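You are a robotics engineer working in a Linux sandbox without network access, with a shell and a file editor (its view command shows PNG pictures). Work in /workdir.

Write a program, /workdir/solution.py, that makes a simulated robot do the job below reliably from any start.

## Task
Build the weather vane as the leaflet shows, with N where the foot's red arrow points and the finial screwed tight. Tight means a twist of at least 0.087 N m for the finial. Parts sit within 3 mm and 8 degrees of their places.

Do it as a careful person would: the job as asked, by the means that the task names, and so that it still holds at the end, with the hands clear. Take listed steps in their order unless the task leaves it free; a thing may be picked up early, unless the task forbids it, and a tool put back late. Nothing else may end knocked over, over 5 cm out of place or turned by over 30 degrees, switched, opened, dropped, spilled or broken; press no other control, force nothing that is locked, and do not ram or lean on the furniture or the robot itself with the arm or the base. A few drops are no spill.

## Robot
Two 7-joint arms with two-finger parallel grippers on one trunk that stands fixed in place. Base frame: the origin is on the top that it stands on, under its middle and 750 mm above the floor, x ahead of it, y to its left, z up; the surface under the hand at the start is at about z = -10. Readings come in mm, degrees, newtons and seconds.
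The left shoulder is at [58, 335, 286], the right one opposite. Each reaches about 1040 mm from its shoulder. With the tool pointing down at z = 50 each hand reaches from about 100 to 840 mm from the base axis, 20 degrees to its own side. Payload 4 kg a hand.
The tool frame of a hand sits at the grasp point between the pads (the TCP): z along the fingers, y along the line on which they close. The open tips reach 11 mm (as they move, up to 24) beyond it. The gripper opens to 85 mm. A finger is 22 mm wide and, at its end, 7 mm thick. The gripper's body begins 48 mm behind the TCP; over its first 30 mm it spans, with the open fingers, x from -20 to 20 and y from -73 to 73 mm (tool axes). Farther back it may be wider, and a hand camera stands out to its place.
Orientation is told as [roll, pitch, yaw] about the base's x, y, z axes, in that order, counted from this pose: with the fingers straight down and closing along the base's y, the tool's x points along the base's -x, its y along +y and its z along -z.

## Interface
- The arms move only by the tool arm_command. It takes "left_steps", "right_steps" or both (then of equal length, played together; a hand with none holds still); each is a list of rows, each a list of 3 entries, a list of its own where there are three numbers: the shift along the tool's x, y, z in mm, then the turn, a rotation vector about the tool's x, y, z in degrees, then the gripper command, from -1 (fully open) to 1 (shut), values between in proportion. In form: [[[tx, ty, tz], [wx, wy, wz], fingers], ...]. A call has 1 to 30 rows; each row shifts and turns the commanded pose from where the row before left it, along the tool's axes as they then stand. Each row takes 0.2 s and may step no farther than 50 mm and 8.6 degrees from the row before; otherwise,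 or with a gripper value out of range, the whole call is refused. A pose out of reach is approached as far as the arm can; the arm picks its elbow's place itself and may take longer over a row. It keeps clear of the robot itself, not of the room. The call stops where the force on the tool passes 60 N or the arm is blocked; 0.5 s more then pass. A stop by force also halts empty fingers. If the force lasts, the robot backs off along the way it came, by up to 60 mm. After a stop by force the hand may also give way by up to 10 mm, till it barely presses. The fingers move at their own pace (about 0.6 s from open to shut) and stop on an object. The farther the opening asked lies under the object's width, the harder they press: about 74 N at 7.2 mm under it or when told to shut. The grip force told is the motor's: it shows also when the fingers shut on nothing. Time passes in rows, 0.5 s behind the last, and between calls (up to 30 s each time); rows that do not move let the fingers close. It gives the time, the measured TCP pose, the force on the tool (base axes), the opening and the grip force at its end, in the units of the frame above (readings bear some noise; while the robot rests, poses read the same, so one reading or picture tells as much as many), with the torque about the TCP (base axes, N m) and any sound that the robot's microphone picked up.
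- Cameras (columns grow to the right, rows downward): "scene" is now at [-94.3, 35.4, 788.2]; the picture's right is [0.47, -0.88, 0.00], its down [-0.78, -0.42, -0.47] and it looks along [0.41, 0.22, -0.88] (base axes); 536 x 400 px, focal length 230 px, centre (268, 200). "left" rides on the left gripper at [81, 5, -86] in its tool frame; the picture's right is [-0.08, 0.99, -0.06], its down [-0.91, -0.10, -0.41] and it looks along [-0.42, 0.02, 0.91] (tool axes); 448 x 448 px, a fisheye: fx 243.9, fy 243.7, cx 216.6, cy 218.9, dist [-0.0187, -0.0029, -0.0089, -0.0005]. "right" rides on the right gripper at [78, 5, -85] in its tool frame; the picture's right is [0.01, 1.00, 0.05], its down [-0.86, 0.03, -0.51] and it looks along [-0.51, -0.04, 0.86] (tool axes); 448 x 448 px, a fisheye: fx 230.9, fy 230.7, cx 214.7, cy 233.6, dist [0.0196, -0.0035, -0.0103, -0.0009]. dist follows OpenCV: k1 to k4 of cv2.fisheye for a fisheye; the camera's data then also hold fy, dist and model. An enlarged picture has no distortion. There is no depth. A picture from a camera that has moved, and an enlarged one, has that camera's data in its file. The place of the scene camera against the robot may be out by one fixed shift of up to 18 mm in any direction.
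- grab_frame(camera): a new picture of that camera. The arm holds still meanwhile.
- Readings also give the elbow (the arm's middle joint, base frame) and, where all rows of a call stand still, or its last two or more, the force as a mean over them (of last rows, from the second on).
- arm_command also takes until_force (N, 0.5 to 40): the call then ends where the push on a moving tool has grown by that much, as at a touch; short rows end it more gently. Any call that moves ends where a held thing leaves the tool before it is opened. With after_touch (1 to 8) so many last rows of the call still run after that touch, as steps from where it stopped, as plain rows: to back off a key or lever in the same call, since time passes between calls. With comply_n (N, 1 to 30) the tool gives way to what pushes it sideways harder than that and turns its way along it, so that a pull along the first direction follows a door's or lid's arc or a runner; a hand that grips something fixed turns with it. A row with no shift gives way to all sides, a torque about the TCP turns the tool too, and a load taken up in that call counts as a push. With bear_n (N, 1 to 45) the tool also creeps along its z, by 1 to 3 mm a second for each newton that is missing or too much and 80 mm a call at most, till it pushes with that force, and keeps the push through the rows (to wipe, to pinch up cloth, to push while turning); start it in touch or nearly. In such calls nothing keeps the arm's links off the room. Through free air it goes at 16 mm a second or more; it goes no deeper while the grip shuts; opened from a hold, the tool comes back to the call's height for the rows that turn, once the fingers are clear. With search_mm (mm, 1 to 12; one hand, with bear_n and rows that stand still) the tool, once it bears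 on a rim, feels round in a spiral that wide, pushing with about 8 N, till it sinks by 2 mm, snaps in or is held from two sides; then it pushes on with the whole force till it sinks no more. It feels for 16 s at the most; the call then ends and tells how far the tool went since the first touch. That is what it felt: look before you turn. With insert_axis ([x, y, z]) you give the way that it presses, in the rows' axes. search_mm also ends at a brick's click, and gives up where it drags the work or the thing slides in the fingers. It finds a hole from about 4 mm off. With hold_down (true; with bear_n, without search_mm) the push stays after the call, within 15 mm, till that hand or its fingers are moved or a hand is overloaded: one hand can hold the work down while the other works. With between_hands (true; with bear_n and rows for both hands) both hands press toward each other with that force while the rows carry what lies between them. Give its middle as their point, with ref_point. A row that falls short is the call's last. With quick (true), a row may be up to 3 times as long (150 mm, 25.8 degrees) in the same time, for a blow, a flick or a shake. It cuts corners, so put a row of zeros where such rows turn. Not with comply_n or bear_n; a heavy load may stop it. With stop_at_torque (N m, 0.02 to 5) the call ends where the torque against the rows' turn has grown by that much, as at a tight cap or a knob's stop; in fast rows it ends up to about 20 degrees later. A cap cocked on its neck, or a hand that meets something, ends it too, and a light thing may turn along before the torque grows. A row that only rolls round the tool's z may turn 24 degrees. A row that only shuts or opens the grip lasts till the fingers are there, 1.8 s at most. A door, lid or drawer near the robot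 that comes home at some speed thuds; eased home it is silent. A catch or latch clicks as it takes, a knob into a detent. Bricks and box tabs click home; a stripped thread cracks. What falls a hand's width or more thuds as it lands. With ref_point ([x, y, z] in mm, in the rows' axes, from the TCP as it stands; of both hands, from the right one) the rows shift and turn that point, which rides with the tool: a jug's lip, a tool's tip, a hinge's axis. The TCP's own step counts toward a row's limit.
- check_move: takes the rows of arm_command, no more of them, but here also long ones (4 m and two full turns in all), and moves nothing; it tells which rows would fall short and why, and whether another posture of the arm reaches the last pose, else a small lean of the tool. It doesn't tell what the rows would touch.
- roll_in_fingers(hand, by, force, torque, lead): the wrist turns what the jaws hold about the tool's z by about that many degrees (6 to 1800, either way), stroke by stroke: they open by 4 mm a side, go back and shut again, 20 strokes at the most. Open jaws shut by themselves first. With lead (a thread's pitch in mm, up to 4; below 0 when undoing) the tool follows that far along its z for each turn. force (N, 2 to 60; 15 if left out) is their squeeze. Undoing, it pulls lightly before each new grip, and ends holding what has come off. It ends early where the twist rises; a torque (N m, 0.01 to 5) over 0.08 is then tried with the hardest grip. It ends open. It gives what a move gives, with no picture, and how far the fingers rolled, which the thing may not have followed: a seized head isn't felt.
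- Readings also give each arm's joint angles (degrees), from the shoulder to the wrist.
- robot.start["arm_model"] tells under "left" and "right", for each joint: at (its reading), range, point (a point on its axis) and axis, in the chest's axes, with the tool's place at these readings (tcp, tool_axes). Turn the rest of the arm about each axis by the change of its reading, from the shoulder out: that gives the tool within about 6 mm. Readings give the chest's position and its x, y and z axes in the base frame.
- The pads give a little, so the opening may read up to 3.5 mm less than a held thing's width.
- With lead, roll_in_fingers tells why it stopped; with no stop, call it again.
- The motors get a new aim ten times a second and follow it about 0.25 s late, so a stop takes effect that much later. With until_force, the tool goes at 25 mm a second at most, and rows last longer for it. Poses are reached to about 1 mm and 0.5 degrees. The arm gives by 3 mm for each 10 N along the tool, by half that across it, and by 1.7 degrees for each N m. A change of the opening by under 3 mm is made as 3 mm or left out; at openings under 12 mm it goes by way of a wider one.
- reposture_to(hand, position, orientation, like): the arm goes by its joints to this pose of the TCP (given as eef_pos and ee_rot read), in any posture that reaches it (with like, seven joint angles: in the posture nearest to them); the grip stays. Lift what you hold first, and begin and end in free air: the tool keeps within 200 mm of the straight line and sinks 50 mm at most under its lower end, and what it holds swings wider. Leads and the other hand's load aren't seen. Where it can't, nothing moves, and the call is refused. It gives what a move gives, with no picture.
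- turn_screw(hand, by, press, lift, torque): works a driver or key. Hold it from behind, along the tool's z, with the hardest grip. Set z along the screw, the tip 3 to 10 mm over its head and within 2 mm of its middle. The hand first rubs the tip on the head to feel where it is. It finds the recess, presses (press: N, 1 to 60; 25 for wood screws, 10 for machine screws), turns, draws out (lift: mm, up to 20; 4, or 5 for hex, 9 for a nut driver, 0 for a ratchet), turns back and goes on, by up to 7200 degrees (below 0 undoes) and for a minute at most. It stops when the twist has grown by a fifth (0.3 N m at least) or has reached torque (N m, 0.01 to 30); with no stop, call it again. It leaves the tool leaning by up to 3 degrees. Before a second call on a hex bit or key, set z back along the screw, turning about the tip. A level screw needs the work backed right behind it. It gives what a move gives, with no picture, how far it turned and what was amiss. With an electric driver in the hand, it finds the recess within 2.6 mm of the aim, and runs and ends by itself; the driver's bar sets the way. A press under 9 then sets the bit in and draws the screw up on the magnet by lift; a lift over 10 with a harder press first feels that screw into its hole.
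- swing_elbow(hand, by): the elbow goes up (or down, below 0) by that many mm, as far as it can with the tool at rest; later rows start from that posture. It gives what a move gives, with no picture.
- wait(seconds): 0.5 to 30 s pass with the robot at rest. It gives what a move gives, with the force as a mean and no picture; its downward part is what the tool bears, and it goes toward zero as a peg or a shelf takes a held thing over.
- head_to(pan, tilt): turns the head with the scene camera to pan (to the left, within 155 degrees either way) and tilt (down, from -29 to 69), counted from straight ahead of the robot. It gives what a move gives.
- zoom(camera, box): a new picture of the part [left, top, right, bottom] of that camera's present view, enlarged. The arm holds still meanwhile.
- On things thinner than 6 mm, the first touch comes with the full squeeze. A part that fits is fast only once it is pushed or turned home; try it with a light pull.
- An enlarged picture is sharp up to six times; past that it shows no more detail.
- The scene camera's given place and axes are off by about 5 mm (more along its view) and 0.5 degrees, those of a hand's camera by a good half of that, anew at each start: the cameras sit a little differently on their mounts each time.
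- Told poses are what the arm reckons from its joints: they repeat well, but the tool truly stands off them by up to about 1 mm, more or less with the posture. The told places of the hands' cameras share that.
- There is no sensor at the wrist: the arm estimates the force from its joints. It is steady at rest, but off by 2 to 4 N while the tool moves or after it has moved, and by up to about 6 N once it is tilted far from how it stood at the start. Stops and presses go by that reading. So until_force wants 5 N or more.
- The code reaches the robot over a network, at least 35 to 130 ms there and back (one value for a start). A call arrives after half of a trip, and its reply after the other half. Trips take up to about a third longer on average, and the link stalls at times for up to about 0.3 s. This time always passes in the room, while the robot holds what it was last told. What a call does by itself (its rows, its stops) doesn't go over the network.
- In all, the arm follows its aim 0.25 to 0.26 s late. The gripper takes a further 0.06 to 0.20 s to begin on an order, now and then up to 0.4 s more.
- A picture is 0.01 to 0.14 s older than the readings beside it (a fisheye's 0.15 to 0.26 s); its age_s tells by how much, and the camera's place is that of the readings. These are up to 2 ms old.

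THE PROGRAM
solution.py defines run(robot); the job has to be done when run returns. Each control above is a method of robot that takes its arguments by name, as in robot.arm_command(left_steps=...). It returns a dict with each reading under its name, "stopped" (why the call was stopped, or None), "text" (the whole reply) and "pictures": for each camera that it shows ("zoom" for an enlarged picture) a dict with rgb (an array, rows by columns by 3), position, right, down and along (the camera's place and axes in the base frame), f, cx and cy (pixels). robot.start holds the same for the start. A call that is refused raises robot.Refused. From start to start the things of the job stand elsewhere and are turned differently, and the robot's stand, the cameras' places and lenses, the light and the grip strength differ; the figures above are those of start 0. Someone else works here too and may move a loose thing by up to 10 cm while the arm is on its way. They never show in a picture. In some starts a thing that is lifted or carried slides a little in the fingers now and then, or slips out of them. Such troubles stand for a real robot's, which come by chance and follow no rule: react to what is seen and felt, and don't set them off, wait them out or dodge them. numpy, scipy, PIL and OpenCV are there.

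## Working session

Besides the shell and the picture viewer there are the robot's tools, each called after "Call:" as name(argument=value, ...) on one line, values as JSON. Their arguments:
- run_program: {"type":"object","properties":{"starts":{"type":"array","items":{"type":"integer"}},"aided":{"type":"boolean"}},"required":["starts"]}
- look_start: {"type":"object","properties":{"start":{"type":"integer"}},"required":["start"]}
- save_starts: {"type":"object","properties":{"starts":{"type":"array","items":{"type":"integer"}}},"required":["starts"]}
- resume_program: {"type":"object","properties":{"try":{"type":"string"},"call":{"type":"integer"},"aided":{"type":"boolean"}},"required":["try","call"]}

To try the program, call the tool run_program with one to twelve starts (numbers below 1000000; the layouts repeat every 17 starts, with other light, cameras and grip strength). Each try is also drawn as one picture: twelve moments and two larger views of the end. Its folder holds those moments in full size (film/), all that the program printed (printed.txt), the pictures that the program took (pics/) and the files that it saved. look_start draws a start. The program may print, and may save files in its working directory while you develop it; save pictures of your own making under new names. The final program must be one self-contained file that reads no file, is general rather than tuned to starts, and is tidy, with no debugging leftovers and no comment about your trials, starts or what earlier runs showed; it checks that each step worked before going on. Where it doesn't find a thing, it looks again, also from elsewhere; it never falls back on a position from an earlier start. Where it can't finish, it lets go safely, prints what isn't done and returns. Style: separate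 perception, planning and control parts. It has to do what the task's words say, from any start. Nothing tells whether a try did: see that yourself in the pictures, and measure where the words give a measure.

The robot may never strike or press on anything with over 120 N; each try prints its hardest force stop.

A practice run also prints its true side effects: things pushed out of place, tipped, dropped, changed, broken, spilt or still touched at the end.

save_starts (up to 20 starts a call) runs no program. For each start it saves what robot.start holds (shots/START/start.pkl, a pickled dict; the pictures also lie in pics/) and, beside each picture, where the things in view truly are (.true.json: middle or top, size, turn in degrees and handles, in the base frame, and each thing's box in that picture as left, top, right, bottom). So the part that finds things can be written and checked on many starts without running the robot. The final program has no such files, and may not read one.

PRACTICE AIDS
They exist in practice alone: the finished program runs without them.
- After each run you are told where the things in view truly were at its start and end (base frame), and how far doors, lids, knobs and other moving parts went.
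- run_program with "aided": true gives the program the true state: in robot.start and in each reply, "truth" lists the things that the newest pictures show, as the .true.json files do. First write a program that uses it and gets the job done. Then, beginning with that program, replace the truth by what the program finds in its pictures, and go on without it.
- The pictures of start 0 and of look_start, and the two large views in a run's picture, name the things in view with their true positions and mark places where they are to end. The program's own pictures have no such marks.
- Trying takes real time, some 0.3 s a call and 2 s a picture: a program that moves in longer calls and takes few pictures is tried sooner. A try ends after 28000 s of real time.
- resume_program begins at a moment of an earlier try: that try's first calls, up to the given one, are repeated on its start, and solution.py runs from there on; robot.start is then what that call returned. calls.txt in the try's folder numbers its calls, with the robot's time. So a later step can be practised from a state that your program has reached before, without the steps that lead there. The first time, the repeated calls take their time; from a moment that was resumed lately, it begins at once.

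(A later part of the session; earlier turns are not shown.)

```bash
cd /workdir && cat src/e1_control.py src/f1_lookout.py
```

```text
# =============================================================================
# Control
# =============================================================================

FULL_OPENING = 85.0


class Setback(Exception):
    """A step has not worked."""


class Link:
    """The robot's controls, with the newest readings kept."""

    def __init__(self, robot):
        self.robot, self.readings = robot, dict(robot.start)

    def call(self, control, **arguments):
        try:
            reply = getattr(self.robot, control)(**arguments)
        except self.robot.Refused as refusal:
            raise Setback(f"{control} was refused: {refusal}") from refusal
        self.readings.update(reply)
        return reply


class Camera:
    """The scene camera, or that of a hand."""

    def __init__(self, link, name, hand=None):
        self.link, self.name, self.hand = link, name, hand
        self.correction = np.eye(4)
        self.last = None
        self.wide()
        self.mount = inverse(hand.pose) @ self.last.told if hand else None

    def develop(self, data):
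        covers = [(hand_shape(round(min(self.hand.gap, FULL_OPENING))), self.hand.pose)] if self.hand else []
        return Picture(data, self.correction, covers)

    def wide(self):
        self.last = self.develop(self.link.call("grab_frame", camera=self.name)["pictures"][self.name])
        return self.last

    def close_up(self, points, margin):
        """An enlarged picture of the points and so many mm round them."""
        pose = (self.hand.pose @ self.mount if self.hand else self.last.told) @ self.correction
        local = placed(inverse(pose), np.reshape(points, (-1, 3)))
        pixels = self.last.project(local, self.last.pose)
        border = self.last.focal * margin / length(local)[:, None]
        size = self.last.size
        low, high = np.clip([(pixels - border).min(0), (pixels + border).max(0)], 0, size)
        half = size / 2 * np.clip(((high - low) / size).max(), 1 / 6, 0.5)
        middle = np.clip((low + high) / 2, half, size - half)
        frame = np.concatenate([middle - half, middle + half]).round(1).tolist()
        return self.develop(self.link.call("zoom", camera=self.name, box=frame)["pictures"]["zoom"])


class Hand:
    """One arm with its gripper and camera.

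    `load` names the part that it holds, `hold` is that part's pose in the tool and `width` its width there.
    """

    def __init__(self, link, side):
        self.link, self.side, self.other = link, side, None
        chest = shift(link.readings["chest position"])
        chest[:3, :3] = np.transpose(link.readings["chest axes"])
        self.arm = Arm(link.readings["arm_model"][side], chest)
        self.aim, self.opening = self.pose, FULL_OPENING
        self.load, self.hold, self.width = None, None, None
        self.camera = Camera(link, side, self)

    def reading(self, name):
        return np.array(self.link.readings[f"{self.side}_{name}"], float)

    @property
    def pose(self):
        pose = shift(self.reading("eef_pos"))
        pose[:3, :3] = Rotation.from_euler("xyz", self.reading("ee_rot"), degrees=True).as_matrix()
        return pose @ TOOL_DOWN

    @property
    def posture(self):
        return self.reading("joint angles")

    @property
    def gap(self):
        return float(self.reading("finger_gap"))

    @property
    def pinches(self):
        """Whether something keeps the jaws from shutting as far as they are asked to."""
        return self.reading("finger_force") > 5 and self.gap > max(self.opening + 0.5, 2)

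    def spheres(self, scene):
        """Spheres in the tool frame that cover the hand and its load."""
        own = hand_spheres(round(self.width if self.load else min(self.gap, FULL_OPENING)))
        return own if self.load is None else np.concatenate([own, part_spheres(scene.shapes[self.load], self.hold)])

    def travel(self, posture):
        """Goes by the joints straight to a posture, in legs so short that the tool hardly swings out."""
        halfway = (self.posture + posture) / 2
        start, middle, tool = self.arm.chain(np.array([self.posture, halfway, posture]))[2]
        swing, span = (middle - (start + tool) / 2)[:3, 3], np.abs(posture - self.posture).max()
        reply = None
        if span < 100 and length(swing) < 100 and swing[2] > -25:
            angles = Rotation.from_matrix((tool @ TOOL_DOWN)[:3, :3]).as_euler("xyz", degrees=True)
            with suppress(Setback):
                reply = self.link.call("reposture_to", hand=self.side, position=tool[:3, 3].tolist(),
                                       orientation=angles.tolist(), like=posture.tolist())
        if reply is None and span > 12:
            self.travel(halfway)
            return self.travel(posture)
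        self.aim = self.pose
        if reply is None or reply["stopped"] or np.abs(posture - self.posture).max() > max(span / 3, 12):
            raise Setback(f"the {self.side} arm has not got on its way")
        self.aim = tool

    def play(self, steps, **options):
        """Plays these steps (shift and turn in the tool's axes) with the jaws at their opening."""
        fingers = float(np.clip(1 - 2 * self.opening / FULL_OPENING, -1, 1))
        rows = [[step[:3].tolist(), step[3:].tolist(), fingers] for step in steps]
        reply = self.link.call("arm_command", **{f"{self.side}_steps": rows}, **options)
        if reply["stopped"] or options.keys() & {"bear_n", "comply_n"}:
            self.aim = self.pose
        return reply["stopped"]

    def glide(self, target, stride=20, **options):
        """Goes straight to the target. Returns why it has stopped short, or None."""
        poses = between(self.aim, target, stride, 6)
        for first in range(0, len(poses), 30):
            way = np.array([self.aim] + poses[first:first + 30])
            self.aim = way[-1]
            stop = self.play(step_between(np.eye(4), inverse(way[:-1]) @ way[1:]), **options)
            if stop:
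                return stop
        return None

    def grip(self, opening):
        self.opening = opening
        self.play(np.zeros((1, 6)))

    def release(self):
        self.grip(self.width + PLAY - 4)
        self.load = None

    def press(self, force, **options):
        """Pushes straight down with this force. Returns why that has ended early, or None."""
        return self.play(np.zeros((8, 6)), bear_n=force, insert_axis=(-self.pose[2, :3]).tolist(), **options)

    def withdraw(self, target):
        """Goes gently back to the target. A load that is stuck is left where it is."""
        if self.glide(target, 5, until_force=20) and self.load and self.pinches:
            self.release()
        self.glide(target, 5, until_force=20)

    def wind(self, sense, force):
        """Rolls the tool about its z (sense 1 or -1) as far as the wrist goes, pushing with this force."""
        _, axes, tool = (a[0] for a in self.arm.chain(self.posture[None]))
        room = self.arm.limits[1, 6] - 12 - sense * (axes[6] @ tool[:3, 2]) * self.posture[6]
        self.play(np.tile([0, 0, 0, 0, 0, sense * room / 24], (24, 1)), bear_n=force)

    def screw(self, degrees, pitch, torque):
        """Turns what is between the jaws along its thread. Returns why that has ended early, or None."""
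        reply = self.link.call("roll_in_fingers", hand=self.side, by=degrees, force=25, torque=torque, lead=pitch)
        self.aim, self.opening = self.pose, self.gap
        return reply["stopped"]

    def settle(self):
        """Lets the arm come to rest, so that a picture and the readings agree."""
        self.link.call("wait", seconds=0.5)


# =============================================================================
# The job
# =============================================================================

# Views that tell the kit's size apart from the cameras' places: bearing, slant, range and angle aside.
FOOT_VIEWS = ((0, 15, 400, 0), (60, 55, 230, 0), (60, 40, 350, 28), (0, 65, 230, 0), (0, 35, 300, -28),
              (-60, 55, 230, 0), (-60, 40, 350, -28), (-90, 20, 330, 28), (90, 10, 520, 0))


class Lookout:
    """Moves the cameras about and keeps the scene up to date."""

    def __init__(self, link, hands, scene):
        self.link, self.hands, self.scene = link, hands, scene
        self.head = Camera(link, "scene")
        self.chance = np.random.default_rng(0)   # varies the views from one search to the next

    def lead(self, hand, posture):
        way = plan_way(self.scene, hand, posture)
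        if way is None:
            hand.arm.shunned.append(posture)
            raise Setback(f"the {hand.side} arm has no clear way")
        for stop in way:
            hand.travel(stop)

    def park(self, hand):
        if np.abs(hand.posture - REST).max() > 15:
            self.lead(hand, REST)

    def go(self, hand, posture):
        """Takes a hand to a posture, with the other arm out of the way."""
        self.park(hand.other)
        self.lead(hand, posture)

    def view(self, hands, target, bearings, slants, ranges, *but, aside=0):
        """Brings one of the hands' cameras to bear on the target. Returns that hand, or None."""
        options = [(cost + np.abs(hand.other.posture - REST).max() / 200, hand, posture) for hand in hands
                   for cost, posture in plan_views(self.scene, hand, target, bearings, slants, ranges, *but, aside=aside)]
        for _, hand, posture in sorted(options, key=lambda option: option[0])[:3]:
            with suppress(Setback):
                self.go(hand, posture)
                hand.settle()
                return hand
        return None

    def get_bearings(self):
        """Finds the leaflet and the foot, and measures the table, the kit's size and the cameras on the foot."""
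        scene = self.scene
        for hand in sorted(self.hands, key=lambda h: h.pose[1, 3] * h.arm.shoulder[1]):
            self.lead(hand, np.append(hand.posture[0], REST[1:]))
        for pan, tilt in ((0, 52), (25, 50), (-25, 50), (10, 40), (-10, 62), (50, 50), (-50, 50)):
            self.link.call("head_to", pan=pan, tilt=tilt)
            overview = self.head.wide()
            scene.leaflet = locate_leaflet(overview, scene.table, overview.eye, doubt=45)
            sightings = (find_foot(self.head.close_up([spot, spot + 100 * Z], 130), scene, spot)
                         for spot in red_spots(overview, scene))
            sighting = next(filter(None, sightings), None)
            if sighting and scene.leaflet is not None:
                break
        else:
            raise Setback("the foot and the leaflet are not both in sight")
        seeming_pose, seeming_scale = sighting
        scene.poses["foot"] = seeming_pose
        self.measure_foot()
        eye = scene.poses["foot"][:3, 3] + (overview.eye - seeming_pose[:3, 3]) * scene.scale / seeming_scale
        scene.leaflet = locate_leaflet(overview, scene.table, eye, doubt=10) or scene.leaflet

    def measure_foot(self):
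        scene, views = self.scene, []
        for hand in self.hands:
            home = np.degrees(np.arctan2(*(hand.arm.shoulder - scene.poses["foot"][:3, 3])[1::-1]))
            for side, slant, span, aside in FOOT_VIEWS:
                target = scene.poses["foot"][:3, 3] + 90 * Z
                if not self.view([hand], target, home + side + np.arange(-30, 31, 15), slant + np.array([0, -10, 10]),
                                 (span, span + 50, span + 110), "foot", aside=aside):
                    continue
                close = hand.camera.close_up(placed(scene.poses["foot"], scene.shapes["foot"].corners), 15 if views else 45)
                sighting = find_foot(close, scene, scene.poses["foot"][:3, 3])
                if sighting:
                    scene.poses["foot"] = sighting[0]
                    views.append((hand.side, close))
        if not views:
            raise Setback("the hands' cameras don't see the foot")
        foot, scale, corrections, supports = calibrate(views, scene.poses["foot"], 3.0)
        for hand in self.hands:
            if sum(good > LIKELY for (side, _), good in zip(views, supports) if side == hand.side) < 3:
                raise Setback(f"the {hand.side} camera can't be measured on the foot")
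            hand.camera.correction = corrections[hand.side]
        scene.poses["foot"], scene.table = foot, foot[2, 3]
        scene.resize(scale)

    def search(self, names, looks):
        """Looks over the table till these parts are in the scene: where they were last, and where it has looked least."""
        scene = self.scene
        grid = table_grid(scene.poses["foot"][:3, 3], 810, 30)
        traces = [scene.middle(name, scene.last_seen[name]) for name in names if name in scene.last_seen]
        promise = scene.on_table(grid) * (0.02 + sum(np.exp(-length((grid - trace)[..., :2]) / 130) for trace in traces))
        for solid in scene.fixtures() + [solid for hand in self.hands for solid in hand.arm.column]:
            promise[distance(grid + 20 * Z, solid) < 10] = 0
        for look in range(looks):
            if all(name in scene.poses for name in names):
                return
            target = grid.reshape(-1, 3)[(promise * cv2.GaussianBlur(promise, (0, 0), 5, borderType=cv2.BORDER_CONSTANT)).argmax()]
            hand = self.view(self.hands, target + 20 * Z, np.arange(0, 360, 30) + self.chance.uniform(0, 30),
                             self.chance.permutation([15, 30, 45]) if look > 2 else (15, 30, 45), (430, 350, 280))
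            promise[length(grid - target) < 70] *= 0.3
            if hand:
                picture = hand.camera.wide()
                points = grid.reshape(-1, 3)
                seen = picture.shows(points) & (unit(picture.eye - points)[:, 2] > 0.6)
                seen[seen] = ~obstructed(picture.eye, points[seen], self.screens(hand), 15)
                promise[seen.reshape(promise.shape)] *= 0.1
                self.take_stock(hand, picture, target, wanted=names)

    def screens(self, hand):
        """All known things that may stand before the table, seen from this hand."""
        return self.scene.solids() + hand.other.arm.solids(hand.other.posture) + hand.arm.solids(hand.posture)[:-1]

    def candidates(self, spot, size):
        """The parts up to this size that may be at a spot: those missing, and those that can have been moved there."""
        scene = self.scene
        names = [name for name in STEPS if name not in scene.poses] + scene.loose_parts(spot, 130)
        return [name for name in names if scene.shapes[name].radius < size and all(name != hand.load for hand in self.hands)]

    def take_stock(self, hand, picture, focus, reach=np.inf, wanted=()):
        """Enters what a wide picture newly shows within reach of the focus, till any wanted parts are all found."""
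        scene, tried, doubtful = self.scene, [], []

        def is_done():
            return wanted and all(name in scene.poses for name in wanted)

        while len(tried) < 16 and not is_done():
            solids = self.screens(hand) + [solid for f in doubtful for solid in scene.solids_of(f.name, f.pose)]
            spots = [(spot, radius) for spot, radius in unexplained_spots(picture, scene, solids)
                     if unit(picture.eye - spot)[2] > 0.55 and length(spot - focus) < reach + radius
                     and all(length(spot - old) > 15 for old in tried)]
            if not spots:
                break
            spot, radius = spots[0]
            tried.append(spot)
            close = hand.camera.close_up(spot, radius + 30)
            finding = identify(close, scene, spot, self.candidates(spot, 2 * radius + 25))
            if finding and is_beyond_doubt(close, finding) and finding.name not in scene.mounted:
                scene.enter(finding.name, finding.pose)
            elif finding and finding.support > 0.55:
                doubtful.append(finding)
        for finding in sorted(doubtful, key=merit, reverse=True):
            if not is_done() and not scene.accounts_for(finding.name, finding.pose):
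                self.look_closer(finding, picture.eye)

    def look_closer(self, finding, eye):
        """Looks at a doubtful finding from other sides, and enters it if there is no doubt left or two looks agree."""
        scene = self.scene
        for _ in range(2):
            middle, bearings, slants = scene.middle(finding.name, finding.pose), np.arange(0, 360, 20), (40, 30, 50)
            if finding.name in LETTERS and abs(finding.pose[2, 1]) < 0.5:
                bearings, slants = bearings[np.abs(turn(Z, bearings)[:, :3, 0] @ finding.pose[:3, 1]) > 0.8], (45, 38, 55)
            hand = self.view(self.hands, middle, other_bearings(bearings, eye - middle), slants, (260, 210, 330, 400))
            if hand is None:
                return
            names = self.candidates(middle, 130)
            close = hand.camera.close_up(middle, 25 + max((scene.shapes[name].radius for name in names), default=0))
            again = identify(close, scene, flattened(middle, close.eye, scene.table), names, 12)
            if again is None or again.support < LIKELY or again.name in scene.mounted:
                return
            agree = again.name == finding.name and length(scene.middle(again.name, again.pose) - middle) < 3
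            if is_beyond_doubt(close, again) or agree and is_legible(close, again):
                return scene.enter(again.name, again.pose)
            finding, eye = again, close.eye

    def inspect(self, name):
        """Looks from the side for a part on its carrier. Enters where it is, and returns whether that is its place."""
        scene, rise, goal = self.scene, mounting_rise(self.scene, name), self.scene.goal(name)
        corners, middle = placed(goal, scene.shapes[name].corners), scene.middle(name, goal)
        bearings = np.arange(0, 360, 15)
        if name in LETTERS:
            bearings = bearings[np.abs(turn(Z, bearings)[:, :3, 0] @ goal[:3, 1]) > 0.5]
        scene.poses[name] = goal
        for _ in range(4):
            hand = self.view(self.hands, middle, bearings, (60, 50, 70), (240, 300, 380), name, "foot", *scene.mounted)
            if hand is None:
                break
            picture = hand.camera.close_up([corners, corners + rise * Z], 10)
            finding = find_on_carrier(picture, scene, name, rise)
            if finding.support > LIKELY and finding.match.share_shown > 0.5:
                scene.poses[name] = finding.pose
                return is_home(name, finding.pose, goal)
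            bearings = other_bearings(bearings, picture.eye - middle)
        scene.remove(name)
        return False
```

```bash
cd /workdir && cat src/b2_scene.py src/d1_kinematics.py src/d2_plan.py
```

```text
# =============================================================================
# The scene
# =============================================================================

MAST = [rod((0, 0, -20), (0, 0, 71), 50), rod((0, 0, 71), (0, 0, 88), 33), box(np.eye(4), (-107, -27, 87), (71, 27, 108), 4),
        rod((-80, 0, 95), (-80, 0, 126), 35), rod((0, 0, 107), (-163, 0, 735), 20), rod((-150, 0, 740), (-150, 0, 950), 105)]
# The foot is screwed to the table. In its axes: the table top, the wall with its sill, and the next tables.
TABLE = box(np.eye(4), (-700, -360, -100), (700, 475, 100))
ROOM = [box(np.eye(4), (-2000, 490, -100), (2000, 900, 2000)), box(np.eye(4), (-2000, 420, 440), (2000, 900, 525)),
        box(np.eye(4), (-2000, -1000, -100), (-850, 900, 300)), box(np.eye(4), (850, -1000, -100), (2000, 900, 300))]
PAGE_LEAN, PAGE_HALF_WIDTH, PAGE_HEIGHT = 30.0, 199.0, 287.0

Leaflet = namedtuple("Leaflet", "pose size doubt")   # the pose is that of the middle of the page's lower edge


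class Scene:
    """What is known of the table and of the things on it."""

    def __init__(self):
        self.table = -5.0
        self.scale, self.shapes = 1.0, SHAPES
        self.poses = {}
        self.last_seen = {}   # the poses of parts that have since been taken or lost
        self.mounted = []
        self.leaflet = None

    def resize(self, scale):
        self.scale, self.shapes = scale, {name: shape.scaled(scale) for name, shape in SHAPES.items()}

    def remove(self, name):
        self.last_seen[name] = self.poses.pop(name)

    def enter(self, name, pose):
        """Notes where a loose part is, and forgets any other that was thought to be there."""
        for other in self.loose_parts(self.middle(name, pose), self.shapes[name].radius):
            if min(distance(self.middle(other), solid) for solid in self.solids_of(name, pose)) < 5:
                self.remove(other)
        self.poses[name] = pose

    def accounts_for(self, name, pose):
        """Whether something is known to be where this part would be."""
        return min(distance(self.middle(name, pose), solid) for solid in self.solids()) < 5

    def middle(self, name, pose=None):
        return placed(self.poses[name] if pose is None else pose, self.shapes[name].middle[None])[0]

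    def resting(self, name, rotation, spot):
        """The pose of a part that rests, turned like this, with its middle over the spot."""
        shape = self.shapes[name]
        offset = spot[:2] - self.middle(name, rotation)[:2]
        return shift((*offset, self.table - placed(rotation, shape.corners)[:, 2].min())) @ rotation

    def goal(self, name):
        carrier, place = STEPS[name]
        return self.poses[carrier] @ shift((self.scale - 1) * place[:3, 3]) @ place

    def loose_parts(self, point, reach):
        """The parts not yet mounted that come within reach of a point, seen from above; the nearest first."""
        gaps = {name: length((self.middle(name) - point)[:2]) - self.shapes[name].radius
                for name in self.poses if name in STEPS and name not in self.mounted}
        return sorted((name for name in gaps if gaps[name] < reach), key=gaps.get)

    def covers(self, *but):
        return [(self.shapes[name], pose) for name, pose in self.poses.items() if name not in but]

    def on_table(self, points, margin=0):
        local = placed(inverse(self.poses["foot"] @ TABLE.pose), points)
        return (np.abs(local) < TABLE.half - margin)[..., :2].all(-1)

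    def solids_of(self, name, pose):
        pieces = self.shapes[name].pieces
        if name in LETTERS:
            pieces = [np.concatenate(pieces[:2]), np.concatenate(pieces[2:])]
        solids = []
        for piece in pieces:
            low, high = piece.min(0), piece.max(0)
            is_round = length(piece[:, :2]).max() < 1.02 * high[:2].min()
            solids.append(box(pose, low, high, high[:2].min() * is_round))
        return solids

    def fixtures(self):
        """The mast, the room and the leaflet, as far as they are known."""
        solids = list(MAST)
        if "foot" in self.poses:
            solids += [solid._replace(pose=self.poses["foot"] @ solid.pose) for solid in ROOM]
        if self.leaflet is not None:
            (stand, size, doubt), side = self.leaflet, PAGE_HALF_WIDTH
            solids += [box(stand @ pose, np.multiply(low, size) - doubt, np.multiply(high, size) + doubt)
                       for pose, low, high in ((turn(X, -PAGE_LEAN), (-side, 0, 0), (side, 5, PAGE_HEIGHT)),
                                               (np.eye(4), (-side, 60, 0), (side, 182, 104)),
                                               (np.eye(4), (-side, 115, 0), (side, 170, 200)))]
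        return solids

    def vane(self, *but):
        """The solids of the foot and of what is mounted on it."""
        return [solid for name in ["foot"] + self.mounted if name not in but
                for solid in self.solids_of(name, self.poses[name])]

    def solids(self, *but):
        return self.fixtures() + [solid for name, pose in self.poses.items() if name not in but
                                  for solid in self.solids_of(name, pose)]


# =============================================================================
# Planning
# =============================================================================

REST = np.array([0.0, -25, 0, 42, 0, 100, 0])   # the posture of an idle arm, drawn up over its shoulder
JOINT_MARGIN = 4.0
STRAIGHTEST_ELBOW = 14.0
ROUTE_CLEARANCE = 10.0
ARM_CLEARANCE = 12.0


@lru_cache(maxsize=None)
def hand_spheres(gap):
    """Spheres (x, y, z, radius) that cover the hand at this opening, in the tool frame."""
    tip, side = tip_reach(gap), gap / 2
    half = [(x, side + 3.5 + back / 14, tip - back, 4.5 + back / 14)
            for x in (-6.5, 0, 6.5) for back in (5, 12, 20, 29)]
    half += [(x, side + y, tip - 1, 1) for x in (-10, 10) for y in (1, 6)]
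    half += [(x, side + 13, tip - 42, 12) for x in (-8, 8)]
    half += [(x, (side + 22) * (1 - t) + (44 + side * 0.4) * t, (tip - 50) * (1 - t) - (62 + side * 0.5) * t, 12)
             for x in (-5, 5) for t in (0, 0.33, 0.67, 1)]
    half += [(x, y, z, 13) for x in (-8, 8) for y, z in ((8, -60), (26, -62), (12, -82), (32, -82))]
    half += [(-46, 7, z, 14) for z in (-94, -112)] + [(-52, 12, -89, 7)]
    half += [(62, 25, -163, 28)]
    spheres = half + [(x, -y, z, r) for x, y, z, r in half]
    spheres += [(0, 0, z, 42) for z in (-122, -150)] + [(0, 0, z, 45) for z in (-185, -220, -255)]
    spheres += [(0, 0, -305, 55), (55, 3, -116, 14), (84, 5, -100, 23), (62, 0, -163, 28)]
    return np.array(spheres, float)


class Arm:
    """One arm's kinematics. Postures are rows of seven joint angles."""

    SWIVELS = (0, 25, -25, 50, -50, 75, -75)

    def __init__(self, model, chest):
        self.limits = np.array(model["range"], float).T
        self.limits[0, 3] = STRAIGHTEST_ELBOW
        self.points = placed(chest, np.array(model["point"], float))
        self.axes = unit(np.array(model["axis"], float) @ chest[:3, :3].T)
        self.tool = shift(model["tcp"])
        self.tool[:3, :3] = Rotation.from_matrix(np.transpose(model["tool_axes"])).as_matrix()
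        self.tool = chest @ self.tool
        self.points, self.axes, self.tool = (a[0] for a in self.chain(-np.array([model["at"]])))
        self.signs = np.sign(self.axes[range(7), [2, 1, 2, 1, 2, 1, 2]])
        self.shoulder = np.append(self.points[0, :2], self.points[1, 2])
        self.upper, self.fore, self.hand = np.diff(np.append(self.points[1::2, 2], self.tool[2, 3]))
        self.shunned = []   # postures at which something has gone wrong
        foot = self.shoulder * [1, 1, 0]
        self.column = [rod(foot, self.shoulder, 48, 45), box(shift(foot), (-52, -52, -20), (52, 52, 5))]

    def chain(self, postures):
        """Each posture's joint points, joint axes and tool pose."""
        link = np.tile(np.eye(4), (len(postures), 1, 1))
        points, axes = [], []
        for point, axis, angle in zip(self.points, self.axes, postures.T):
            points.append(link[:, :3, :3] @ point + link[:, :3, 3])
            axes.append(link[:, :3, :3] @ axis)
            joint = turn(axis, angle)
            joint[:, :3, 3] = point - joint[:, :3, :3] @ point
            link = link @ joint
        return np.stack(points, 1), np.stack(axes, 1), link @ self.tool

    def margin(self, postures):
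        """The angle left to the nearest joint stop."""
        return np.minimum(postures - self.limits[0], self.limits[1] - postures).min(-1)

    def follow(self, postures, tools, rounds=4):
        """The postures that reach the tool poses by the least change, and their misses."""
        weights = np.array([1, 1, 1, 5, 5, 5.0])
        for _ in range(rounds):
            points, axes, now = self.chain(postures)
            miss = step_between(now, tools) * weights
            rates = np.concatenate([np.radians(np.cross(axes, now[:, None, :3, 3] - points)), axes], 2) * weights
            gram = np.swapaxes(rates, 1, 2) @ rates + 0.01 * np.eye(6)
            postures = postures + np.clip(rates @ np.linalg.solve(gram, miss[..., None]), -20, 20)[..., 0]
        return postures, length(miss)

    def solve(self, tools, swivel):
        """Postures for tool poses with the elbow swivelled from its top place, for both wrist flips.

        The few mm by which the joints' axes miss one another are left out. NaN is out of reach.
        """
        span = tools[:, :3, 3] - self.hand * tools[:, :3, 2] - self.shoulder
        distance, along = length(span), unit(span)
        cosine = (distance ** 2 - self.upper ** 2 - self.fore ** 2) / (2 * self.upper * self.fore)
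        bend = np.arccos(np.where(np.abs(cosine) < 1, cosine, np.nan))
        rise = np.arctan2(self.fore * np.sin(bend), self.upper + self.fore * np.cos(bend))[:, None]
        up = unit(Z - along * along[:, 2:])
        out = np.cos(np.radians(swivel)) * up + np.sin(np.radians(swivel)) * np.cross(along, up)
        upper, hinge = np.cos(rise) * along + np.sin(rise) * out, np.cross(out, along)
        upper_axes = np.stack([np.cross(hinge, upper), hinge, upper], 2)
        fore_axes = upper_axes @ turn(Y, np.degrees(bend))[:, :3, :3]

        def both_zyz(r):
            angles = np.degrees(np.stack([np.arctan2(r[:, 1, 2], r[:, 0, 2]), np.arccos(np.clip(r[:, 2, 2], -1, 1)),
                                          np.arctan2(r[:, 2, 1], -r[:, 2, 0])], 1))
            return angles, (angles * [1, -1, 1] + [360, 180, 360]) % 360 - 180

        plain, flipped = both_zyz(upper_axes)
        shoulder = np.where(np.abs(plain[:, 2:]) < 110, plain, flipped)
        wrists = both_zyz(np.swapaxes(fore_axes, 1, 2) @ tools[:, :3, :3] @ self.tool[:3, :3].T)
        return [np.column_stack([shoulder, np.degrees(bend), wrist]) * self.signs for wrist in wrists]

    def solids(self, posture):
        """The arm as an obstacle for the other one."""
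        points, _, tool = (a[0] for a in self.chain(posture[None]))
        return self.column + [rod(points[1], points[3], 62, 50), rod(points[3], points[5], 55, 45),
                              box(tool, (-60, -75, -350), (105, 75, 25), 30)]

    def link_clearance(self, postures, solids):
        """How far the upper arm and forearm keep from the solids, and the hand from the upper arm."""
        points, _, tool = self.chain(postures)
        share = np.linspace(0.15, 1, 7)[:, None]
        upper, fore = (points[:, [a]] * (1 - share) + points[:, [b]] * share for a, b in ((1, 3), (3, 5)))
        hand = placed(tool, np.array([[0, 0, -20], [0, 35, -70], [0, -35, -70], [65, 0, -105], [45, 0, -165.0]]))
        inner = length(hand[:, :, None] - upper[:, None]).min((1, 2)) - 92
        return np.minimum(inner, clearance(np.concatenate([upper, fore], 1), np.repeat([58, 50], 7), solids))

    def reach(self, tools, solids, near, ways=None, stiffness=1.0):
        """The best posture for each tool pose and what it costs (infinite: there is none).

        `stiffness` weighs the change from the posture `near`.
        With `ways`, the tool also has to go straight along these, and the postures are those at their ends.
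        """
        best, costs = np.zeros((len(tools), 7)), np.full(len(tools), np.inf)
        for swivel in self.SWIVELS:
            todo = np.flatnonzero(costs > abs(swivel) / 25 + 0.5)
            for postures in self.solve(tools[todo], swivel):
                left, cost = todo, np.zeros(len(todo))
                for share in (0,) if ways is None else (0, 0.5, 1):
                    if share and len(left):
                        postures, misses = self.follow(postures, shift(share * ways[left]) @ tools[left])
                        cost[misses > 3] = np.inf
                    margin = self.margin(postures)
                    strain = (abs(swivel) / 25 + np.maximum(20 - margin, 0) / 8 + np.maximum(np.abs(postures[:, 0]) - 105, 0) / 12
                              + stiffness * np.abs(postures - near).max(1) / 200
                              + 4 * sum(np.abs(postures - shunned).max(1) < 35 for shunned in self.shunned))
                    good = (margin > JOINT_MARGIN) & (np.maximum(cost, strain) < costs[left])
                    room = self.link_clearance(postures[good], solids)
                    cost[good] = np.maximum(cost[good], strain[good] + (40 - room) / 10)
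                    good[good] = (room > ARM_CLEARANCE) & (cost[good] < costs[left[good]])
                    left, cost, postures = left[good], cost[good], postures[good]
                best[left], costs[left] = postures, cost
        return best, costs

    def room(self, postures, spheres, solids, floor):
        """How far the whole arm, with these spheres on its tool, keeps from solids and floor."""
        centres = placed(self.chain(postures)[2], spheres[:, :3])
        return np.minimum.reduce([clearance(centres, spheres[:, 3], solids + self.column),
                                  self.link_clearance(postures, solids),
                                  (centres[..., 2] - spheres[:, 3]).min(1) - floor])

    def route(self, start, end, spheres, solids, floor, corridor):
        """Postures that lead clear of everything from start to end with the tool in the corridor, or None.

        Trees of free legs are grown from both ends till they meet; then corners are cut.
        """
        ends, chance = np.array([start, end]), np.random.default_rng(0)
        tight = self.room(ends, spheres, solids, floor) - 2
        places = self.chain(ends)[2][:, :3, 3]

        def furthest(a, b):
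            """The posture up to which the leg from a to b is free: b itself, if all of it is."""
            leg = np.linspace(a, b, int(np.abs(b - a).max() / 1.5) + 2)
            away = np.abs(leg[:, None] - ends).max(2)
            needed = np.minimum(tight + away / 5, ROUTE_CLEARANCE + np.minimum(away / 8, 10)).min(1)
            blocked = self.room(leg, spheres, solids, floor) < needed
            blocked |= distance(self.chain(leg)[2][:, :3, 3], corridor) > 0
            return leg[int(0.7 * blocked.argmax())] if blocked.any() else b

        def grow(tree, aim):
            branch = min(tree, key=lambda each: length(each[-1] - aim))
            tree.append(branch + [furthest(branch[-1], aim)])
            return tree[-1]

        def some_posture(spread):
            """A posture somewhere between the ends, with the tool roughly over the straight line."""
            share = np.clip(chance.uniform(-0.3, 1.3), 0, 1)
            posture = [1 - share, share] @ ends + chance.normal(0, spread, (1, 7))
            tool = self.chain(posture)[2]
            tool[0, :3, 3] = [1 - share, share] @ places + chance.normal(0, 3 * spread, 3) + chance.uniform(0, 250) * Z
            low, high = self.limits + [[JOINT_MARGIN], [-JOINT_MARGIN]]
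            return np.clip(self.follow(posture, tool, 6)[0][0], low, high)

        trees, aim = ([[start]], [[end]]), end
        for attempt in range(500):
            first = grow(trees[attempt % 2], aim)
            second = grow(trees[1 - attempt % 2], first[-1])
            if second[-1] is first[-1]:
                break
            aim = some_posture(min(attempt / 2, 70) * chance.random())
        else:
            return None
        way = (first + second[-2::-1])[::(-1) ** attempt]
        for _ in range(4):
            ahead = [stop for a, b in zip(way, way[1:]) for stop in np.linspace(a, b, 4)[1:]]
            way = way[:1]
            while ahead:
                last = next((i for i in range(len(ahead))[::-1] if furthest(way[0], ahead[i]) is ahead[i]), 0)
                way, ahead = [ahead[last]] + way, ahead[last + 1:]
        return way[1:]


LOOSE_HEIGHT = 65.0   # no loose part stands taller than this


def transit_floor(scene):
    """The height that a travelling hand keeps above: that of whatever may stand about unseen."""
    return scene.table + (290 if scene.leaflet is None or "foot" not in scene.poses else LOOSE_HEIGHT)


def obstacles(scene, hand, *but, other_posture=REST):
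    """All that a hand must keep off, with the other arm at rest unless its posture is given."""
    return scene.solids(*but) + hand.other.arm.solids(other_posture)


def plan_way(scene, hand, posture):
    """The postures by which a hand gets to a posture, or None. A load is kept as low and near as can be."""
    solids = obstacles(scene, hand, other_posture=hand.other.posture)
    axes = scene.poses.get("foot", np.eye(4))
    ends = placed(inverse(axes), hand.arm.chain(np.array([hand.posture, posture]))[2][:, :3, 3])
    corridors = [box(axes, ends.min(0) - leeway, ends.max(0) + leeway) for leeway in (80, 180, 2000)[0 if hand.load else 2:]]
    ways = (hand.arm.route(hand.posture, posture, hand.spheres(scene), solids, transit_floor(scene), corridor)
            for corridor in corridors)
    return next((way for way in ways if way is not None), None)


def other_bearings(bearings, direction):
    """The bearings that differ from a direction."""
    return bearings[turn(Z, bearings)[:, :2, 0] @ unit(direction[:2]) < 0.9]


def plan_views(scene, hand, target, bearings, slants, ranges, *but, aside=0):
    """(cost, posture) from which the hand's camera sees the target, the best first.

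    The camera stands at one of the bearings from the target, slanted from the vertical, and looks
    past it by the angle `aside`.
    """
    choices = np.array(list(itertools.product(bearings, slants, ranges, (0, 90, -90, 180))), float)
    bearing, slant, span, roll = choices.T
    eyes = shift(target) @ turn(Z, bearing) @ turn(Y, slant) @ shift(span[:, None] * Z) @ turn(Z, roll)
    tools = eyes @ turn(X, aside) @ turn(Y, 15) @ TOOL_DOWN @ shift(-hand.camera.mount[:3, 3])
    solids, spheres = obstacles(scene, hand), hand.spheres(scene)
    postures, costs = hand.arm.reach(tools, solids, hand.posture)
    costs += np.abs(slant - slants[0]) / 20 + np.abs(span - ranges[0]) / 100
    good = np.flatnonzero(np.isfinite(costs))
    screens = [solid for name in scene.poses if name not in but for solid in scene.solids_of(name, scene.poses[name])]
    good = good[~obstructed(eyes[good, :3, 3], target, screens + scene.fixtures() + hand.arm.column + hand.other.arm.column, 12)]
    good = good[hand.arm.room(postures[good], spheres, solids, transit_floor(scene)) > 20] if len(good) else good
    return [(costs[i], postures[i]) for i in good[np.argsort(costs[good])][:4]]
```

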